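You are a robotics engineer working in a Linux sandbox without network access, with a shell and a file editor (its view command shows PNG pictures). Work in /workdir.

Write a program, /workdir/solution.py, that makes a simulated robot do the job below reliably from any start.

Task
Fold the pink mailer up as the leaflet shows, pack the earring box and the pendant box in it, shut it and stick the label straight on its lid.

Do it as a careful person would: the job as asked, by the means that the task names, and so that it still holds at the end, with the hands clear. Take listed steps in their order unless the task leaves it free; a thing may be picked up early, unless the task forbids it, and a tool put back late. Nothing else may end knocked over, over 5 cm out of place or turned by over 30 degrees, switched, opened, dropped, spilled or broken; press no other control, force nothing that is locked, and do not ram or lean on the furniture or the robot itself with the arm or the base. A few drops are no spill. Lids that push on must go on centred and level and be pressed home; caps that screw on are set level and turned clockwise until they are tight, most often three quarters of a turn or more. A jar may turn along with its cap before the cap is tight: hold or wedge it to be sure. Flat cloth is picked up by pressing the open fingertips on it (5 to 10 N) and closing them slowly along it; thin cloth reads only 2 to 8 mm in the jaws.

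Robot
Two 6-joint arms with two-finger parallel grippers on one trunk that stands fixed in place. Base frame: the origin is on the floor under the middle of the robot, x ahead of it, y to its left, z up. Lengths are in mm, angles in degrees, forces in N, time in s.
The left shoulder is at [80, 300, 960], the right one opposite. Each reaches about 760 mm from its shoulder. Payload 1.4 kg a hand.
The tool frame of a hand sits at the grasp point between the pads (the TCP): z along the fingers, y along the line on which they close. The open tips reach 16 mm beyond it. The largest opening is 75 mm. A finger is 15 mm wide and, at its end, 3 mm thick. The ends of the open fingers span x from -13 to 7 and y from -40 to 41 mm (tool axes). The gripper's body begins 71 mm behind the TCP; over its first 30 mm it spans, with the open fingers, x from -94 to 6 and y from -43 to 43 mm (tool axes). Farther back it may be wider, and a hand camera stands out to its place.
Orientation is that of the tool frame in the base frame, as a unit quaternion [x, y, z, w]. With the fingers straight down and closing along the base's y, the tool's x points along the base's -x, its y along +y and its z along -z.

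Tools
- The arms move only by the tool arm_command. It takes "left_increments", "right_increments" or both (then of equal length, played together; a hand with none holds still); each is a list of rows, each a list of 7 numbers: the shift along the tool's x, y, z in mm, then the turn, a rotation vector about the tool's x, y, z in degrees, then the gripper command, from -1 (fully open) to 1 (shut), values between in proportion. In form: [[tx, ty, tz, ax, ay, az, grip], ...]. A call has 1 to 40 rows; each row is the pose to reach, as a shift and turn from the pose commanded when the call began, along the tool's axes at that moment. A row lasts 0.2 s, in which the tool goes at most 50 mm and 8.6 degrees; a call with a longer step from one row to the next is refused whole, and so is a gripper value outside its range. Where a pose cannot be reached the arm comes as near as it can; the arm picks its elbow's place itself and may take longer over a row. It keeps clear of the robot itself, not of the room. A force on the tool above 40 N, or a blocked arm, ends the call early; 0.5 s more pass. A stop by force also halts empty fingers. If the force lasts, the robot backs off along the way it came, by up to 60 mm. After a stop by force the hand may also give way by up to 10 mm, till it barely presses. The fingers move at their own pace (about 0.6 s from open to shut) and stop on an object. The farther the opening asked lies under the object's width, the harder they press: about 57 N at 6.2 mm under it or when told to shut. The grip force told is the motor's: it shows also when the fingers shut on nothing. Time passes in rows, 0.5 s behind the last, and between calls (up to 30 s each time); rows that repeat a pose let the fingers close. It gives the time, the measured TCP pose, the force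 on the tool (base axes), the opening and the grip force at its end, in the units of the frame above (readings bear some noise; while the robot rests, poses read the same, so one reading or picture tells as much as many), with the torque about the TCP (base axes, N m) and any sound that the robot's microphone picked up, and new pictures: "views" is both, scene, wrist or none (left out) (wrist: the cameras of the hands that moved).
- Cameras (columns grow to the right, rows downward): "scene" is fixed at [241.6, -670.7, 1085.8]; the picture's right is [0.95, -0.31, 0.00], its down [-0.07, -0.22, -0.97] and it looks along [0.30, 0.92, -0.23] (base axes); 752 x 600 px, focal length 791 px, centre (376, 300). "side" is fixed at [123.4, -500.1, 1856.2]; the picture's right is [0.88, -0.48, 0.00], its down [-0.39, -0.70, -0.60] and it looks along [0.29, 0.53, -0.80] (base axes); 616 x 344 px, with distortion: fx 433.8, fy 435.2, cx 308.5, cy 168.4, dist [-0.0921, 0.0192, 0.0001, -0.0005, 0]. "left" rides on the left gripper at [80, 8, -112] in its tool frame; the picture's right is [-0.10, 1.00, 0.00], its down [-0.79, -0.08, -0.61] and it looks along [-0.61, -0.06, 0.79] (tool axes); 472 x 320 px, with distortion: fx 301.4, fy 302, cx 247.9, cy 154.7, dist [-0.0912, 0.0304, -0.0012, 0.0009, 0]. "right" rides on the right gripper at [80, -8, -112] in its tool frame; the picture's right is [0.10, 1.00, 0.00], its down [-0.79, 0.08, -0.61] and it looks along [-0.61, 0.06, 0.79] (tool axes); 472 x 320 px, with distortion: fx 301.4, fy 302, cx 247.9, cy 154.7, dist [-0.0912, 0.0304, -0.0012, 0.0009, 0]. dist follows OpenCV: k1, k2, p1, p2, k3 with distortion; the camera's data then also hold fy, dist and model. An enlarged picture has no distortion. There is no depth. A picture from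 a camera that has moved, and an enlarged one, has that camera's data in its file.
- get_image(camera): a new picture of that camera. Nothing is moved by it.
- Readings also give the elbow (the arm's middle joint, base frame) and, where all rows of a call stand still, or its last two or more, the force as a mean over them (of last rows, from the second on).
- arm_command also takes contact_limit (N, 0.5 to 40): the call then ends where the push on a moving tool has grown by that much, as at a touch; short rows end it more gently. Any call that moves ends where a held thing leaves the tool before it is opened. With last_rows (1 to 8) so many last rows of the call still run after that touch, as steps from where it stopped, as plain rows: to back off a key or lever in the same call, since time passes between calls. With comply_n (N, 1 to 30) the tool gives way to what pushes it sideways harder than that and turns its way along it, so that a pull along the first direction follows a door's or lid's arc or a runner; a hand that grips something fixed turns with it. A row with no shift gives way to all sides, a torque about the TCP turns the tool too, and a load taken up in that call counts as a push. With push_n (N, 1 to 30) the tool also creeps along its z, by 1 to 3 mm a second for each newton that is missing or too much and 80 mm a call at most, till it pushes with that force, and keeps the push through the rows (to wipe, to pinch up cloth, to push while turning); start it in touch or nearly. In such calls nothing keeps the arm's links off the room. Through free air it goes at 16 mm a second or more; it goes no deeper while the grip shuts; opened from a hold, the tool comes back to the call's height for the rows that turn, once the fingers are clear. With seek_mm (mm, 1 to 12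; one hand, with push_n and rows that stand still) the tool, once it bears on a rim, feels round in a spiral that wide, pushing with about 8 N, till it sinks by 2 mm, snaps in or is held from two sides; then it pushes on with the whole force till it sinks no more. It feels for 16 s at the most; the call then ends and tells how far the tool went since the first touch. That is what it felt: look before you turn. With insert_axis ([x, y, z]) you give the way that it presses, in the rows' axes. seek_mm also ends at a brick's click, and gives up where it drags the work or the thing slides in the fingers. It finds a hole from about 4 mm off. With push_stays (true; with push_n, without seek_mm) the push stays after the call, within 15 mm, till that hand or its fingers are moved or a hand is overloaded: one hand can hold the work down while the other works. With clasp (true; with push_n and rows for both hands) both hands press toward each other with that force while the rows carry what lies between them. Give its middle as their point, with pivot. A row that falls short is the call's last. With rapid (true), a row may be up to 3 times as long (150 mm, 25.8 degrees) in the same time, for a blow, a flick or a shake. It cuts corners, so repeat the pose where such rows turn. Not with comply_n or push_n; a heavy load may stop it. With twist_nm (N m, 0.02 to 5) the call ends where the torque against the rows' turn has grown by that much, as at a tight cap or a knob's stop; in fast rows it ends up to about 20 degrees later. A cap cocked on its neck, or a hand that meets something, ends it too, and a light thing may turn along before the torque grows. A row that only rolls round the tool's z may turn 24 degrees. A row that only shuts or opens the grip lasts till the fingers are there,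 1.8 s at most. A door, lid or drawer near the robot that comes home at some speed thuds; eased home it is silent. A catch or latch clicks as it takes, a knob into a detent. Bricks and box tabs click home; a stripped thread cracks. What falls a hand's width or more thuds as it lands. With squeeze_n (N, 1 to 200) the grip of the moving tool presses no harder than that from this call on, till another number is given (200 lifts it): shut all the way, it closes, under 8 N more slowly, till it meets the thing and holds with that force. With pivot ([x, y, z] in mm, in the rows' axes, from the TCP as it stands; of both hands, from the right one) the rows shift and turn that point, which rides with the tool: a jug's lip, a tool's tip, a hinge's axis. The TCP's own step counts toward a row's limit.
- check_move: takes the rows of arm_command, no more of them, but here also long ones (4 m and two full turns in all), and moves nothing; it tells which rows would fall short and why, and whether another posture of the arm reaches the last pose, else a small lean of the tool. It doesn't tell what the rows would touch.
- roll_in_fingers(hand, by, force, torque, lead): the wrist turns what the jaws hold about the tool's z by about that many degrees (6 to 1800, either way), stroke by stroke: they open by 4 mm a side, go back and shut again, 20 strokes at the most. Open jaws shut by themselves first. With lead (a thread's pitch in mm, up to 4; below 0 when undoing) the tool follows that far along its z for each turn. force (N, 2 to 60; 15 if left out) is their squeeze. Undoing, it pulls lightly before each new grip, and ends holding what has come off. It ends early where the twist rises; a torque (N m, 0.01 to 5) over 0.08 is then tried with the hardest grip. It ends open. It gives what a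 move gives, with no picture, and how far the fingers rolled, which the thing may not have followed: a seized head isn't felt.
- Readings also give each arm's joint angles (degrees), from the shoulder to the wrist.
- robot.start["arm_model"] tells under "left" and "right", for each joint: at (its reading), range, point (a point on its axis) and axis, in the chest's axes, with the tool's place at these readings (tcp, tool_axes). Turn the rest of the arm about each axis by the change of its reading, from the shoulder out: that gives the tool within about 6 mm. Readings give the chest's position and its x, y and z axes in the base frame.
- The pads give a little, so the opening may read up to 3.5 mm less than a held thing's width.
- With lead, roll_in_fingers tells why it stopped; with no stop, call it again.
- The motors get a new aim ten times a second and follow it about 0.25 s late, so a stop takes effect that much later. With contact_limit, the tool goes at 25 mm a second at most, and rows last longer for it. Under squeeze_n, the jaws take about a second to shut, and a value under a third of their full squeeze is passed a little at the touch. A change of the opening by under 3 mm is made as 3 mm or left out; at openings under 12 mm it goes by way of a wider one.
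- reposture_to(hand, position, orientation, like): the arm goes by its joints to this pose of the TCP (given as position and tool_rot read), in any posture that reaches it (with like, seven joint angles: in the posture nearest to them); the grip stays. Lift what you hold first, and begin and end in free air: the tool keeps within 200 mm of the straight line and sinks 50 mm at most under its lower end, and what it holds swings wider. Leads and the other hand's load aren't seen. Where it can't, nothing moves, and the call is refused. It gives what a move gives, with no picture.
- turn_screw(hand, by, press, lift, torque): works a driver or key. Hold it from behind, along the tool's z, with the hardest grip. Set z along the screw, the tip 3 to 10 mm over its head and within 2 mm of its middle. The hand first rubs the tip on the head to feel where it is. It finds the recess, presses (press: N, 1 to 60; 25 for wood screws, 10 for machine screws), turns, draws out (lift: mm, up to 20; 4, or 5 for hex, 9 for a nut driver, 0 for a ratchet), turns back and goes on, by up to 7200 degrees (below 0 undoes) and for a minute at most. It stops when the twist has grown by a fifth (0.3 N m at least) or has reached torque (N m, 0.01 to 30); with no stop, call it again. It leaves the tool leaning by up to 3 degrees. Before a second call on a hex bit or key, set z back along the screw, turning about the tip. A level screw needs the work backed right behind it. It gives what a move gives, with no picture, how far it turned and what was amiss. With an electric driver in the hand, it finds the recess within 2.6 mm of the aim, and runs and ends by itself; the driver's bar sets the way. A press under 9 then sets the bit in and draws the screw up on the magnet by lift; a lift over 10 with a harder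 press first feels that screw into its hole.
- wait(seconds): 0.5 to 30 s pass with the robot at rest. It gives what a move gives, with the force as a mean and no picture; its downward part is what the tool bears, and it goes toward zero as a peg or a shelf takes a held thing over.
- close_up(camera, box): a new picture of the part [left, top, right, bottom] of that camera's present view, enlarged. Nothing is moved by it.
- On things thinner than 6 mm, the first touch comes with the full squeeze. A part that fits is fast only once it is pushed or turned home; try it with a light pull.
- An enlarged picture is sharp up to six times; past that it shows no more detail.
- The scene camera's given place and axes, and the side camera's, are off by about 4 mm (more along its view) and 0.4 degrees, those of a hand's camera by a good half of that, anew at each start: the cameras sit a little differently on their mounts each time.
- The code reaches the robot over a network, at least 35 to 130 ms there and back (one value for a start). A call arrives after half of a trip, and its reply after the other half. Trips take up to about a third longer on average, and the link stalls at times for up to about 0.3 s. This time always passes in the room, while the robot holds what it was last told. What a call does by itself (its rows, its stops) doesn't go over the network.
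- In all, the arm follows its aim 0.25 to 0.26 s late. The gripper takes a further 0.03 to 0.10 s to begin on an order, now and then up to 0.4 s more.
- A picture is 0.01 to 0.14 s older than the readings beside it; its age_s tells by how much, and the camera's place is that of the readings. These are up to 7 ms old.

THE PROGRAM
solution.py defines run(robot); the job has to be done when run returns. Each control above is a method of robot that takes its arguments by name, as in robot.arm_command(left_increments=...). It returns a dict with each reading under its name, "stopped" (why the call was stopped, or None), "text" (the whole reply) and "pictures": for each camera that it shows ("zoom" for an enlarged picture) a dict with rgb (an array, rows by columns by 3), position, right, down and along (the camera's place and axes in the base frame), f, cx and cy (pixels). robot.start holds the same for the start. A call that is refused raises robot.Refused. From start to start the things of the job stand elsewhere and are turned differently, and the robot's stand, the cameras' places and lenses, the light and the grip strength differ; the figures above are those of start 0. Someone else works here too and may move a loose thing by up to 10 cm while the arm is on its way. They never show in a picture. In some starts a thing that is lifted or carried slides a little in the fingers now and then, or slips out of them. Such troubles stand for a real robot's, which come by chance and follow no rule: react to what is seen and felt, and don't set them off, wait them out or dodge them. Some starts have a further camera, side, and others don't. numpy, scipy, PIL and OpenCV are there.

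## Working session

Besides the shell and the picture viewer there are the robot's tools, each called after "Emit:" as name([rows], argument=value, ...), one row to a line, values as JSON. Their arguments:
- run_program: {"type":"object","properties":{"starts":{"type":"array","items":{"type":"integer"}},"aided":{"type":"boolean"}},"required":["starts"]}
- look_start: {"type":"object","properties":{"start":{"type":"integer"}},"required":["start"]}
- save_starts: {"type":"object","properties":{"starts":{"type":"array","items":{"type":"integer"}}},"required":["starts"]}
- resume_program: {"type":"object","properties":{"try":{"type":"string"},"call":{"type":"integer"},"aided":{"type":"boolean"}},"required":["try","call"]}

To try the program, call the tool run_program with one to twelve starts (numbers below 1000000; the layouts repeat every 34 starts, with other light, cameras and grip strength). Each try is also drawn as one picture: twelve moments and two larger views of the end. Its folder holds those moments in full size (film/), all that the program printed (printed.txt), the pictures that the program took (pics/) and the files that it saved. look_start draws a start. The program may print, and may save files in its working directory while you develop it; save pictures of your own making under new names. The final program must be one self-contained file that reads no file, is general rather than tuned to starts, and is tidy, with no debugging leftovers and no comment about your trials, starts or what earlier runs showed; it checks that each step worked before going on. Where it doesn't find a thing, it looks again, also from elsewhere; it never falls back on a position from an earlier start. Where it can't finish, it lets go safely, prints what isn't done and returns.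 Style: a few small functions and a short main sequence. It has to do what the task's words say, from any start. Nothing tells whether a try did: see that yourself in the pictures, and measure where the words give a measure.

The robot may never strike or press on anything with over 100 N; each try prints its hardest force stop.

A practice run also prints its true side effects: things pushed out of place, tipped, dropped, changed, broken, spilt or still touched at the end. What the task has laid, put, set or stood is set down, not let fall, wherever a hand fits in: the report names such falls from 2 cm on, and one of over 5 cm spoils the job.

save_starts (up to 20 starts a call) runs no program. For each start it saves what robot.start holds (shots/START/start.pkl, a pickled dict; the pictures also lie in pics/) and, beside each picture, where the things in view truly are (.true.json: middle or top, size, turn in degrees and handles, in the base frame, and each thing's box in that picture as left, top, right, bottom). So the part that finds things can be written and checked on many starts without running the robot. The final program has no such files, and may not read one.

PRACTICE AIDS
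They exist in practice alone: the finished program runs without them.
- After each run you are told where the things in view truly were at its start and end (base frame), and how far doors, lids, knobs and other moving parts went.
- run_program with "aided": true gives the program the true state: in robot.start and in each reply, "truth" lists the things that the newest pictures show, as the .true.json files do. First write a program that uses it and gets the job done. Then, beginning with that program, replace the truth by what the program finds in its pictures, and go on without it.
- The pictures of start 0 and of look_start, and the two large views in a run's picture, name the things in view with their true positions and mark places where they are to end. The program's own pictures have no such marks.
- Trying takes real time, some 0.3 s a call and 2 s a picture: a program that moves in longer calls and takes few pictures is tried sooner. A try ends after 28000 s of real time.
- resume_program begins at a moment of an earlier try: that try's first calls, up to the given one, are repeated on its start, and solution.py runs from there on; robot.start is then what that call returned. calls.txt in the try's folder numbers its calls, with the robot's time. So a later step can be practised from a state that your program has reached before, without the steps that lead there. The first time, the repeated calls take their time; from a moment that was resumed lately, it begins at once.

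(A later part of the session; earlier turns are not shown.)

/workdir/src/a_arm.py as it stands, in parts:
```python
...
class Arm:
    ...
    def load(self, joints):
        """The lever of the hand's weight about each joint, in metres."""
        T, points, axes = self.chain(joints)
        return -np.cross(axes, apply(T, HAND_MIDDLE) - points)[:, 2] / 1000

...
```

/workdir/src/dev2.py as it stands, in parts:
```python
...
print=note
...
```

View /workdir/v/a.png

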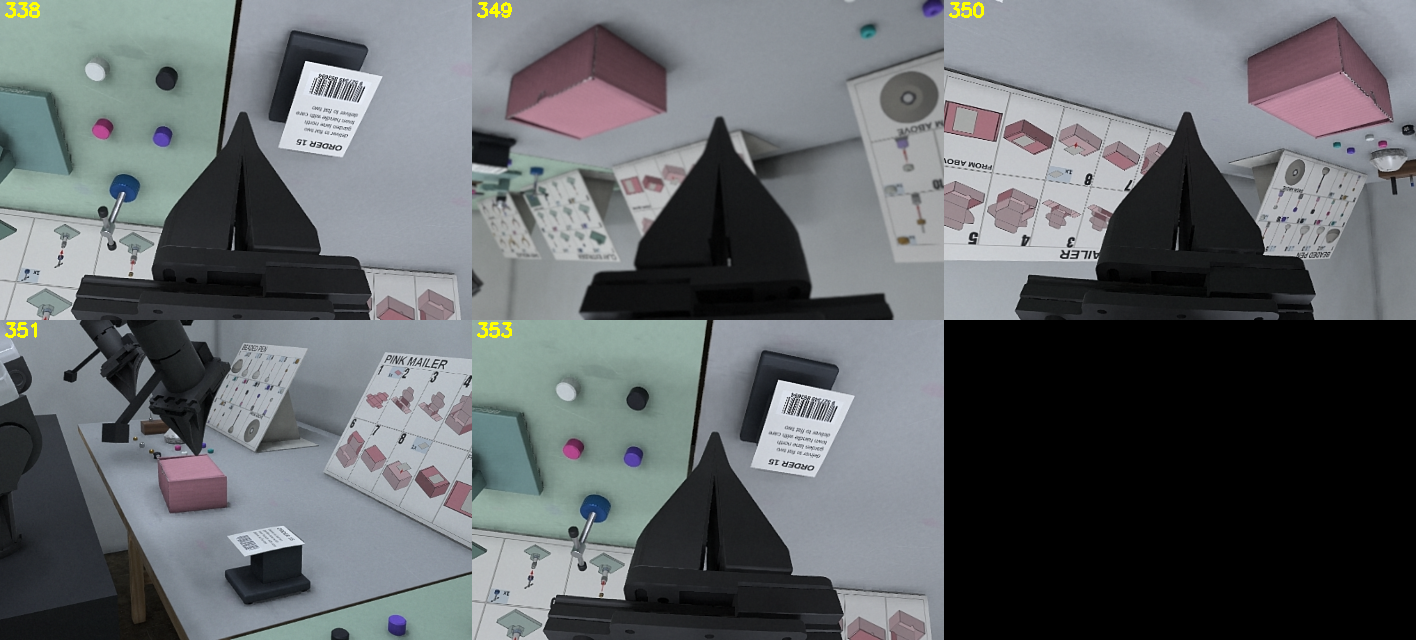

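```bash
cd /workdir && python ns.py 100 38:85:130; python tr.py 100_start38 112 120; python - <<EOF
import pickle,numpy as np
np.set_printoptions(precision=1,suppress=True,linewidth=200)
L=pickle.load(open('runs/100_start38/log.pkl','rb'))
for l in L:
    if l['n'] in (115,116,117): print(l['n'],l['call'],l['text'][:1800] if l['n']>115 else (l['left_joint angles'],l['right_joint angles'])); print([np.array(s[0]) for s in l['state']]); 
    if l['n']==117: print(l['kw'])
    if l['n']==116: print(np.array(l['kw']['right_increments']))
EOF
```

```text
== 100_start38 86 edge [49.3 -0.7 -0.9] | 87 pried [26.9 1. 34.1] lBE68 | 90 arc 67 0.5 [14.1 -0.6 33.2] lBE77 M449,56,-117 | 91 arc 102 0.5 [-11.4 -0.9 33.7] lBE113 | 92 arc 125 0.5 [-25.9 -1.2 28.4] lBE134 | 93 arc 160 0.5 [-38.3 -3.4 9.8] lBE168 | 94 flat [-37.7 -4.1 4.7] lBE172 | lBE97 | 102 stand the front wall up 0.03 [1, 15] | 104 held 0.8 [76. 38.5 0.7] lBE91 | 108 under [50.6 -2.2 3.6] F8 lFE5 lBE98 lO7 lW3 M452,53,-116 | 109 arc 67 1.1 [29.9 -10.1 34.7] F41 lFE1 lO4 M455,47,-112 | 110 arc 102 1.1 [-13.3 -8.4 42.8] F94 lBE91 lO0 | 111 arc 125 1.1 [-28. -4.3 36.] F118 | 112 arc 160 1.3 [-42.1 -2.8 22.1] F147 lFE-15 rFE-15 | 113 flat [-45.2 -1.8 14.3] F158 lFE-53 rFE-53 | 116 SHORT right row 7 (row 7: the arm would meet the other arm; short by 4.0 mm and 0.0 degrees) F95 lFE-41 rFE-41 | 116 astray: 252.9 | 117 now 251.5
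112 arm r[ 25.5 -20.4  22.1] want[ 23. -18.  16.] w0.0 g38.0 f[ 5. -6. 10.] F147 lFE-15 rFE-15 
113 arm r[ 24.8 -17.1  14.3] want[ 23. -19.   4.] w0.0 g38.6 f[ 7. -5. 14.] F158 lFE-53 rFE-53 
114 wai F163 lFE-77 rFE-77 
115 arm r[ 19.6 -89.4  62.5] want[ 20. -90.  61.] w0.0 g38.8 f[-4.  0. -2.] F95 lFE-41 rFE-41 
116 arm r[ 18.8 -90.8 106.5] want[247.   9. 150.] w0.0 g38.8 f[ 1.  0. -3.]  
117 rep  
118 arm l[-81.1  39.3   6. ] want[-81.  38.   1.] w32.4 g0.0 f[ 1. -4. -1.]  
119 arm l[-80.6  32.9  80.3] want[-81.  31.  80.] w32.4 g0.1 f[ 0.  1. -2.]  
120 arm l[-192.  -177.7  148.7] want[-193. -176.  150.] w0.0 g38.6 f[-1.  3.  0.]  
115 arm_command ([23.4, 54.2, 0.0, 75.6, 29.5, 89.3, -0.3], [56.2, 32.2, 0.0, 107.8, 3.3, 100.5, -15.7])
[array([23.3, 56.8, 76.2, 31.7, 88.8, -1. ]), array([ 56.6,  30.9, 108.3,   4.3, 101.4, -14.9])]
116 arm_command time_s: 268.8
left_position: [522.7, 98.1, 763.7]
left_tool_rot: [0.203, 0.962, -0.042, 0.176]
left_wrist_force: [2.6, -1.0, 7.0]
left_torque: [0.08, 0.09, 0.09]
left_width: 0.8
left_grip_force: 50.3
left_joint angles: [23.4, 54.2, 0.0, 75.6, 29.5, 89.3, -0.3]
left_elbow: [275.1, 207.0, 1114.9]
right_position: [358.6, 67.1, 864.6]
right_tool_rot: [-0.528, 0.783, 0.028, 0.328]
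right_wrist_force: [-0.4, -1.0, -2.7]
right_torque: [0.06, -0.05, -0.02]
right_width: 0.0
right_grip_force: 38.8
right_joint angles: [56.0, 27.0, 0.0, 104.6, 11.3, 100.5, -15.6]
right_elbow: [138.0, -184.0, 1194.9]
right hand out of reach, approached as far as the arm can: row 7 (row 7: the arm would meet the other arm; short by 4.0 mm and 0.0 degrees)
right joints allow a turn about the tool's z of: [130.0, -100.0]
chest position: [-0.2, 0.0, 960.0]
chest axes: [[1.0, 0.0, 0.0001], [0.0, 1.0, 0.0], [-0.0001, 0.0, 1.0]]
[array([23.3, 56.8, 76.2, 31.7, 88.8, -1. ]), array([ 15.9,  -9. , 135.7,  16.1,  78.3, -11.2])]
[[   0.     0.     0.     0.     0.     0.     1. ]
 [ -10.9   -3.6   -2.8    0.3   -1.2    0.2    1. ]
 [ -18.1   -7.3   -8.7    0.4   -1.6    0.3    1. ]
 [ -22.9  -11.   -16.6    0.4   -1.6    0.3    1. ]
 [ -28.2  -15.1  -25.4    0.4   -1.6    0.3    1. ]
 [ -32.9  -18.8  -33.3    0.4   -1.6    0.2    1. ]
 [ -36.2  -21.4  -38.8    0.4   -1.6    0.2    1. ]
 [ -37.4  -22.3  -40.7    0.3   -1.6    0.2    1. ]
 [ -24.3  -21.9  -38.1   -0.5   -0.8    1.4    1. ]
 [ -22.9  -26.8  -41.    -0.3   -1.7    2.8    1. ]
 [ -13.2  -33.3  -46.9   -0.3   -1.4    4.7    1. ]
 [  -0.1  -42.1  -54.9   -0.2   -1.1    7.2    1. ]
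 [  15.6  -52.8  -64.7   -0.1   -0.9   10.3    1. ]
 [  33.4  -64.9  -75.7    0.1   -0.6   13.8    1. ]
 [  52.4  -77.9  -87.6    0.3   -0.5   17.5    1. ]
 [  78.4  -87.5 -101.3    0.1    1.2   21.2    1. ]
 [  97.7  -99.7 -113.5    0.4    1.2   25.     1. ]
 [ 115.3 -111.7 -124.9    0.8    0.9   28.1    1. ]
 [ 131.  -122.9 -135.     1.2    0.6   30.1    1. ]
 [ 143.6 -131.5 -143.4    1.5    0.3   32.6    1. ]
 [ 153.  -137.9 -149.6    1.8   -0.    34.5    1. ]
 [ 158.8 -141.9 -153.5    2.    -0.2   35.6    1. ]
 [ 160.8 -143.3 -154.8    2.    -0.3   36.     1. ]
 [ 160.8 -143.3 -154.8    2.    -0.3   36.     1. ]]
117 reposture_to time_s: 269.6
left_position: [522.7, 98.1, 763.7]
left_tool_rot: [0.203, 0.962, -0.042, 0.176]
left_wrist_force: [3.0, -0.9, 7.3]
left_torque: [0.0, 0.05, 0.11]
left_width: 0.8
left_grip_force: 49.8
left_joint angles: [23.4, 54.2, 0.0, 75.6, 29.5, 89.3, -0.3]
left_elbow: [275.1, 207.0, 1114.9]
right_position: [357.8, 65.2, 862.7]
right_tool_rot: [-0.529, 0.784, 0.028, 0.324]
right_wrist_force: [1.3, 3.9, -0.6]
right_torque: [0.01, -0.03, -0.04]
right_width: 0.0
right_grip_force: 38.5
right_joint angles: [55.9, 27.0, 0.0, 104.7, 11.6, 100.3, -15.6]
right_elbow: [139.1, -184.2, 1195.0]
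chest position: [-0.2, 0.0, 960.0]
chest axes: [[1.0, 0.0, 0.0001], [0.0, 1.0, 0.0], [-0.0001, 0.0, 1.0]]
[array([23.3, 56.8, 76.2, 31.7, 88.8, -1. ]), array([ 55.6,  26.2, 105.3,  12.2,  99.7, -16.4])]
{'hand': 'right', 'position': [355.91096668025153, 61.32225807321994, 864.0704980354782], 'like': [55.62999999999998, 26.240959370610927, 0.0, 105.3218091898853, 12.163952004109962, 99.69819726595331, -16.4211683122151], 'orientation': [-0.5356117035085719, 0.781290992098695, 0.028369778965720818, 0.31921723695865595]}
```

```bash
cd /workdir && python ns.py 100 40:60:260; python ns.py 100 45:60:260
```

```text
== 100_start40 60 box 48.5 | 61 box 48.5 | 68 crease a back ear 0.00 [-1, 22, 1, 1, 25, 36, 42] | 72 edge [48.5 -2.3 0.9] | 73 pried [38. -1.3 31.8] lBE40 | 76 arc 67 0.5 [17.8 0.6 35.4] lBE74 | 77 arc 102 0.5 [-10. 0.9 36.2] lBE113 | 78 arc 125 0.5 [-22.3 -0.6 30.6] lBE133 | 79 arc 160 0.5 [-34.6 -2.8 9.9] lBE168 | 80 flat [-33.7 -3.4 7.1] lBE172 | lBE96 | 88 room here 34.31 best 0.00 of 1000 | 88 slide right [311. -16. -111.] [386. 59. -66.] | lBE90 M385,56,-65 | 102 stand the front wall up 0.00 [1, 15] | 104 held 0.8 [78.1 39.7 2.6] | 108 under [51.5 0.1 3.2] F5 lBE96 lO5 lW3 M386,59,-64 | 109 arc 67 1.7 [36.3 -3.6 33.5] F32 M392,58,-61 | 110 arc 102 1.7 [-15.6 -2.7 47.6] F98 lBE92 lO1 | 111 arc 125 1.7 [-32.2 -2.3 40.5] F120 | 112 arc 160 1.9 [-48. -1. 24.1] F148 lFE-19 rFE-19 | 113 flat [-52.5 -1.6 15.8] F161 lFE-62 rFE-62 | F95 lFE-41 rFE-41 | 123 fold a front ear in 0.00 [1] | 128 flat 4.5 F90 rFE172 | rFE91 | 137 fold a front ear in 0.06 [-1] | 142 flat 5.0 lFE172 | lFE91 | 151 crease the other back ear 0.00 [1] | 157 under [42.7 2. 5.5] rBE19 | 158 arc 67 0.5 [17.9 1.7 34.3] rBE68 | 159 arc 102 0.5 [-9.7 3.4 40.3] rBE103 | 160 arc 125 0.5 [-22.6 -1.4 29.5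] rBE127 | 161 arc 160 0.5 [-35.7 -2.2 9.7] rBE168 | 162 flat [-36.4 -3.7 5.] rBE172 | rBE97 | 172 room here 24.13 best 0.00 of 1000 | 172 slide right [396. 57. -61.] [366. 42. -86.] | rBE89 M364,41,-86 | 185 stand the back wall up and roll a side wall 0.00 [-1] | 195 back up B87 M360,42,-85 | 199 under [114.5 -9.7 6.7] lO9 lT5 lI5 | 200 roll lO90 lT101 lI12 | 203 pinched 6.2 lBE89 lT75 lI106 M357,46,-86 | 205 seated 6.0 | 207 pinched 6.0 lT84 lI96 | 208 !! heard click lT88 lI92 | 209 seated 5.8 | 219 room here 2.82 best 2.82 of 1 | 219 roll the other side wall 2.82 [1] | 219 roll the other side wall: there is no room for it | 228 room here 2.82 best 2.82 of 1 | 228 roll the other side wall 2.82 [1] | 228 roll the other side wall: there is no room for it | 237 room here 2.82 best 2.82 of 1 | 237 roll the other side wall 2.82 [1] | 237 roll the other side wall: there is no room for it | 246 room here 2.82 best 2.82 of 1 | 246 roll the other side wall 2.82 [1] | 246 roll the other side wall: there is no room for it | 246 GAVE UP roll the other side wall
== 100_start45 60 box 48.5 | 61 box 48.5 | 68 crease a back ear 0.00 [-1, 22, 1, 1, 25, 36, 42] | 72 edge [48. 0.3 1.1] | 73 pried [38.7 0.3 30.5] lBE38 | 76 arc 67 0.5 [18.4 1.9 34.7] lBE73 | 77 arc 102 0.5 [-9.1 -1.9 35.] lBE111 | 78 arc 125 0.5 [-23.6 -3.1 28.] lBE136 | 79 arc 160 0.5 [-34.5 -3.9 10.1] lBE169 | 80 flat [-36. -4.5 6.9] lBE172 | lBE97 | 88 room here 28.32 best 0.00 of 1000 | 88 slide left [321. 168. -107.] [381. 108. -57.] | lBE90 M380,107,-57 | 102 stand the front wall up 0.00 [1, 15] | 104 held 0.7 [77.4 39.3 3.] | 108 under [52.3 -0. 3.2] F5 lBE96 lO4 | 109 arc 67 1.4 [33.6 -4.3 35.9] F40 B3 M385,110,-53 | 110 arc 102 1.4 [-12.3 -2.9 47.8] F96 lBE92 lO1 | 111 arc 125 1.4 [-28.2 -1.9 39.8] F121 | 112 arc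 160 1.8 [-43.2 -0. 24.6] F148 lFE-15 rFE-15 | 113 flat [-46.2 -0.2 18.1] F157 lFE-43 rFE-43 | F95 B0 lBE86 M388,102,-56 | 123 room here 0.56 best 0.00 of 1000 | 123 slide left [388. 100. -56.] [343. 25. -91.] | lBE89 M343,24,-91 | 137 fold a front ear in 0.00 [1] | 142 flat 5.1 F90 rFE172 M347,24,-90 | rFE91 | 151 fold a front ear in 0.00 [-1] | 156 flat 4.9 lFE172 M350,24,-91 | lFE92 | 165 crease the other back ear 0.00 [1] | 171 under [41.4 -1.5 3.3] rBE16 M349,27,-90 | 172 arc 67 0.5 [14.4 -0.4 33.3] rBE67 | 173 arc 102 0.5 [-12.6 -0.8 38.2] rBE102 | 174 arc 125 0.5 [-24.4 -0.9 31.9] rBE125 | 175 arc 160 0.5 [-35.6 -4.7 10.9] rBE166 | 176 flat [-34.7 -5.2 6.3] rBE172 | rBE97 | 186 stand the back wall up and roll a side wall 0.00 [-1] | 196 back up B86 rBE92 | 200 under [113.2 -9.3 7.5] lO9 lT5 lI4 M348,24,-90 | 201 roll lO90 lT100 lI16 | 204 pinched 5.8 lT77 lI103 rBE89 M344,31,-89 | 205 !! heard click lT89 lI92 | 206 seated 5.7 lFE89 | 216 room here 5.73 best 5.73 of 1 | 216 roll the other side wall 5.73 [1] | 216 roll the other side wall: there is no room for it | 225 room here 5.73 best 5.73 of 1 | 225 roll the other side wall 5.73 [1] | 225 roll the other side wall: there is no room for it | 234 room here 5.73 best 5.73 of 1 | 234 roll the other side wall 5.73 [1] | 234 roll the other side wall: there is no room for it | 243 room here 5.73 best 5.73 of 1 | 243 roll the other side wall 5.73 [1] | 243 roll the other side wall: there is no room for it | 243 GAVE UP roll the other side wall
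```

```bash
cd /workdir && grep -h "SHORT" runs/09[5-9]*/notes.txt runs/100*/notes.txt | cut -c1-220; python ns.py 100 58:115:126; python tr.py 100_start58 120 124; python ns.py 100 37:78:90;
```

```text
116 SHORT right row 7 (row 7: the arm would meet the other arm; short by 4.0 mm and 0.0 degrees)  F95 lFE-41 rFE-41
122 SHORT left  row 28 (row 28: the arm would meet the robot's body; short by 6.0 mm and 0.0 degrees)  
== 100_start58 119 stand the front wall up 0.11 [-1, 15] | 121 held 0.7 [78.5 40.2 3.] | 122 SHORT left row 28 (row 28: the arm would meet the robot's body; short by 6.0 mm and 0.0 degrees) | 125 under [54.2 -2.1 11.7] F6 rBE96 rO5 rW4 | 126 arc 67 1.3 [35. -5.4 42.] F44 M394,68,-106
120 arm r[77.4 41.2 12.9] want[77. 41. 11.] w25.8 g0.1 f[-1.  0.  2.]  
121 arm r[79.1 38.8  3. ] want[78. 40.  1.] w0.7 g51.6 f[ 2. -1.  8.]  
122 arm l[ -30.7 -130.3   14.8] want[ -31. -128.    7.] w0.0 g39.7 f[0. 0. 3.]  
123 arm r[78.8 40.3 29.4] want[80. 39. 28.] w0.7 g51.3 f[ 5. -5. -0.] rBE87 M392,70,-102 
124 arm l[ -30.5 -107.9   13.5] want[ -29. -102.    7.] w0.0 g40.0 f[ 0. -3.  2.]  
== 100_start37 78 arc 125 0.5 [-25.5 -2.5 28.4] rBE137 | 79 arc 160 0.5 [-37.8 -2.5 9.3] rBE170 | 80 flat [-37.3 -2.5 7.3] | 82 unreachable left [501. 51. 827.] [20. 70. 30. 72. 55. -39.] -2 rBE97 | 83 astray: 17.3 | 84 now 9.8 | 85 astray: 9.8 | 86 now 10.0 | 90 room here 39.98 best 0.00 of 1000 | 90 slide right [432. -53. 23.] [402. 37. -87.] | rBE89 M401,37,-88
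```

```bash
cd /workdir && cat ed.py dry2.py; grep -h "SHORT" runs/*/notes.txt | sed -E 's/^[0-9]+ //; s/[0-9.]+/N/g' | cut -c1-110 | sort | uniq -c | sort -rn | head -12
```

```text
def sub(f,a,b,n=1):
    p=f'/workdir/src/{f}.py';s=open(p).read()
    assert s.count(a)>=1,(f,a)
    assert n==0 or s.count(a)==n,(f,a,s.count(a))
    open(p,'w').write(s.replace(a,b))
import re
def fn(f,name,new):
    """replace a top-level def/class or method by name"""
    p=f'/workdir/src/{f}.py';L=open(p).read().split('\n')
    i=[k for k,l in enumerate(L) if re.match(r'\s*(def|class) '+name+r'\b',l)];assert len(i)==1,(name,i);i=i[0]
    ind=len(L[i])-len(L[i].lstrip());j=i+1
    while j<len(L) and (not L[j].strip() or len(L[j])-len(L[j].lstrip())>ind): j+=1
    if new:
        while not L[j-1].strip(): j-=1
    L[i:j]=new.strip('\n').split('\n') if new else [];open(p,'w').write('\n'.join(L))
"""python dry2.py RUN_startN ... : survey from the run's pictures, then the whole job with an ideal world"""
import sys,pickle,time,traceback,types,numpy as np,cv2,build,shape
def dry(d,quiet=False,hook=None):
    mod=types.ModuleType('sol');sys.modules['sol']=mod;G=mod.__dict__;exec(compile(build.source(),'solution.py','exec'),G);G['DRY']=True;g=mod
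    L=pickle.load(open(f'runs/{d}/log.pkl','rb'));[L[0].pop(k,0) for k in('truth','call','kw','n','state')]
    class Fake:
        start=L[0];Refused=RuntimeError
        def __getattr__(s,n): return lambda **k:dict(L[0])
    it=iter(L[1:]);old=d.startswith('071')
    def tour(job,frame=None,stops=g.WIDE_VIEWS):
        V=[];n=2*(12 if old and frame is not None else len(stops))+1
        while len(V)<n:
            l=next(it)
            for a,st in zip(job.body.arms,l['state']):
                a.aim=np.array(st[0])
                if 'left_joint angles' in l: a.read(l)
            V+=[g.View(c,l['pictures'][c.name]) for c in job.cameras if c.name in l.get('pictures',{})]
        return V
    W={};aim_for=g.Arm.aim_for
    def hooked(a,q,row):
        r=aim_for(a,q,row);job=g.JOB[0];a.S=[shape.spheres(a,q,row.opening)];b=a.base;a.base=np.eye(4);a.S.append(shape.spheres(a,r[:6],row.opening));a.base=b
        f=sys._getframe();names=[]
        while f:
            if f.f_code.co_filename=='solution.py' and f.f_code.co_name not in('run','go','follow','insist','do'): names.insert(0,f.f_code.co_name)
            f=f.f_back
        o=job.body.pair(a.side)[1];S=a.S[0];body=S[shape.NF:]
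        key=(job.mailer.frame.tobytes(),str(job.mailer.angles))
        if W.get('key')!=key: W['key']=key;P=g.rim_points(job.mailer.faces,10);W['P']=P[P[:,2]>750]
        v=[shape.gap(a.S[i][shape.NF::2],o.S[i][::2]) if hasattr(o,'S') else 999 for i in(0,1)]+[(g.look_up(job.room.air,S[:-24,:3])-S[:-24,3]).min(),(body[:,2]-body[:,3]).min()-740,min((q-a.offsets-a.low).min(),(a.high-q+a.offsets).min())]
        B=S if names[-1]=='hop' else body
        v.append(shape.gap(B,np.c_[W['P'],0*W['P'][:,0]]) if len(W['P']) and not {'raise_back_wall','shut_lid','stick_label'}&set(names) and names[-1]!='slide' and names[0]!='look' else 999)
        k=a.name[0]+':'+'/'.join(names);W[k]=np.minimum(W.get(k,999),v);return r
    def send(b,aims,**k):
        for a in aims: a.aim=aims[a][-1][:6];a.joints=a.goal-a.offsets;a.width=a.at.opening
    def follow(t,views,folds=()): t.angles.update(folds);return True
    if not quiet: g.Arm.aim_for=hooked
    g.Job.tour=tour;g.Job.pictures=lambda *a:[];g.Body.send=send;fit=g.Thing.fit;g.Thing.fit=lambda t,v,*a:bool(v) and fit(t,v,*a);g.Body.restate_aim=g.Body.hear=g.Body.feel=g.Body.expect=lambda *a:0;g.Thing.follow=follow;g.Job.is_shut=lambda j:True
    def packed(j,b): j.view_from(j.body.left,g.way(j.mailer.frame,(0,-35,100),g.ahead(25)));j.body.park(j.body.left,j.mailer.frame);j.boxes.remove(b);j.room.furnish(j.boxes);return True
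    g.Job.is_packed=packed;g.Job.is_labelled=lambda j:j.view_of(g.replace(j.label,frame=j.mailer.frame@g.LABEL_PLACE,height=58),j.body.right) or True
    note=g.note;g.note=lambda t,*a:t.startswith(('fit','spot','calib')) or ' 0.0' in t[-22:] and not t.startswith(('room','aside')) or note(t,*a)
    if hook: hook(g)
    t=time.time();g.run(Fake());print(d,'edge',g.JOB[0].room.edge,'%.0fs'%(time.time()-t))
    for k,v in W.items():
        bad=':' in k and [f'{n} {x:.0f}' for n,x,m in zip(('arms','armsCmd','obst','table','joint','card'),v,(18,12,5,12,1,6)) if x<m]
        if bad: print('TIGHT',k,*bad)
    return g
if __name__=='__main__':
    for d in sys.argv[1:]:
        if d!='-q': dry(d,'-q' in sys.argv)
      2 SHORT left  row N (row N: the arm would meet the robot's body; short by N mm and N degrees)  
      2 SHORT left  row N (row N: joint N at its end (N is at the shoulder); short by N mm and N degrees)  
      1 SHORT right row N (row N: the arm would meet the robot's body; short by N mm and N degrees)  
      1 SHORT right row N (row N: the arm would meet the other arm; short by N mm and N degrees)  FN lFE-N rFE-N
      1 SHORT left  row N (row N: the arm would meet the other arm; short by N mm and N degrees)  lON lTN lIN
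      1 SHORT left  row N (row N: the arm would meet the other arm; short by N mm and N degrees)  FN lFE-N rFE-N
      1 SHORT left  row N (row N: the arm would meet the other arm; short by N mm and N degrees)  
```

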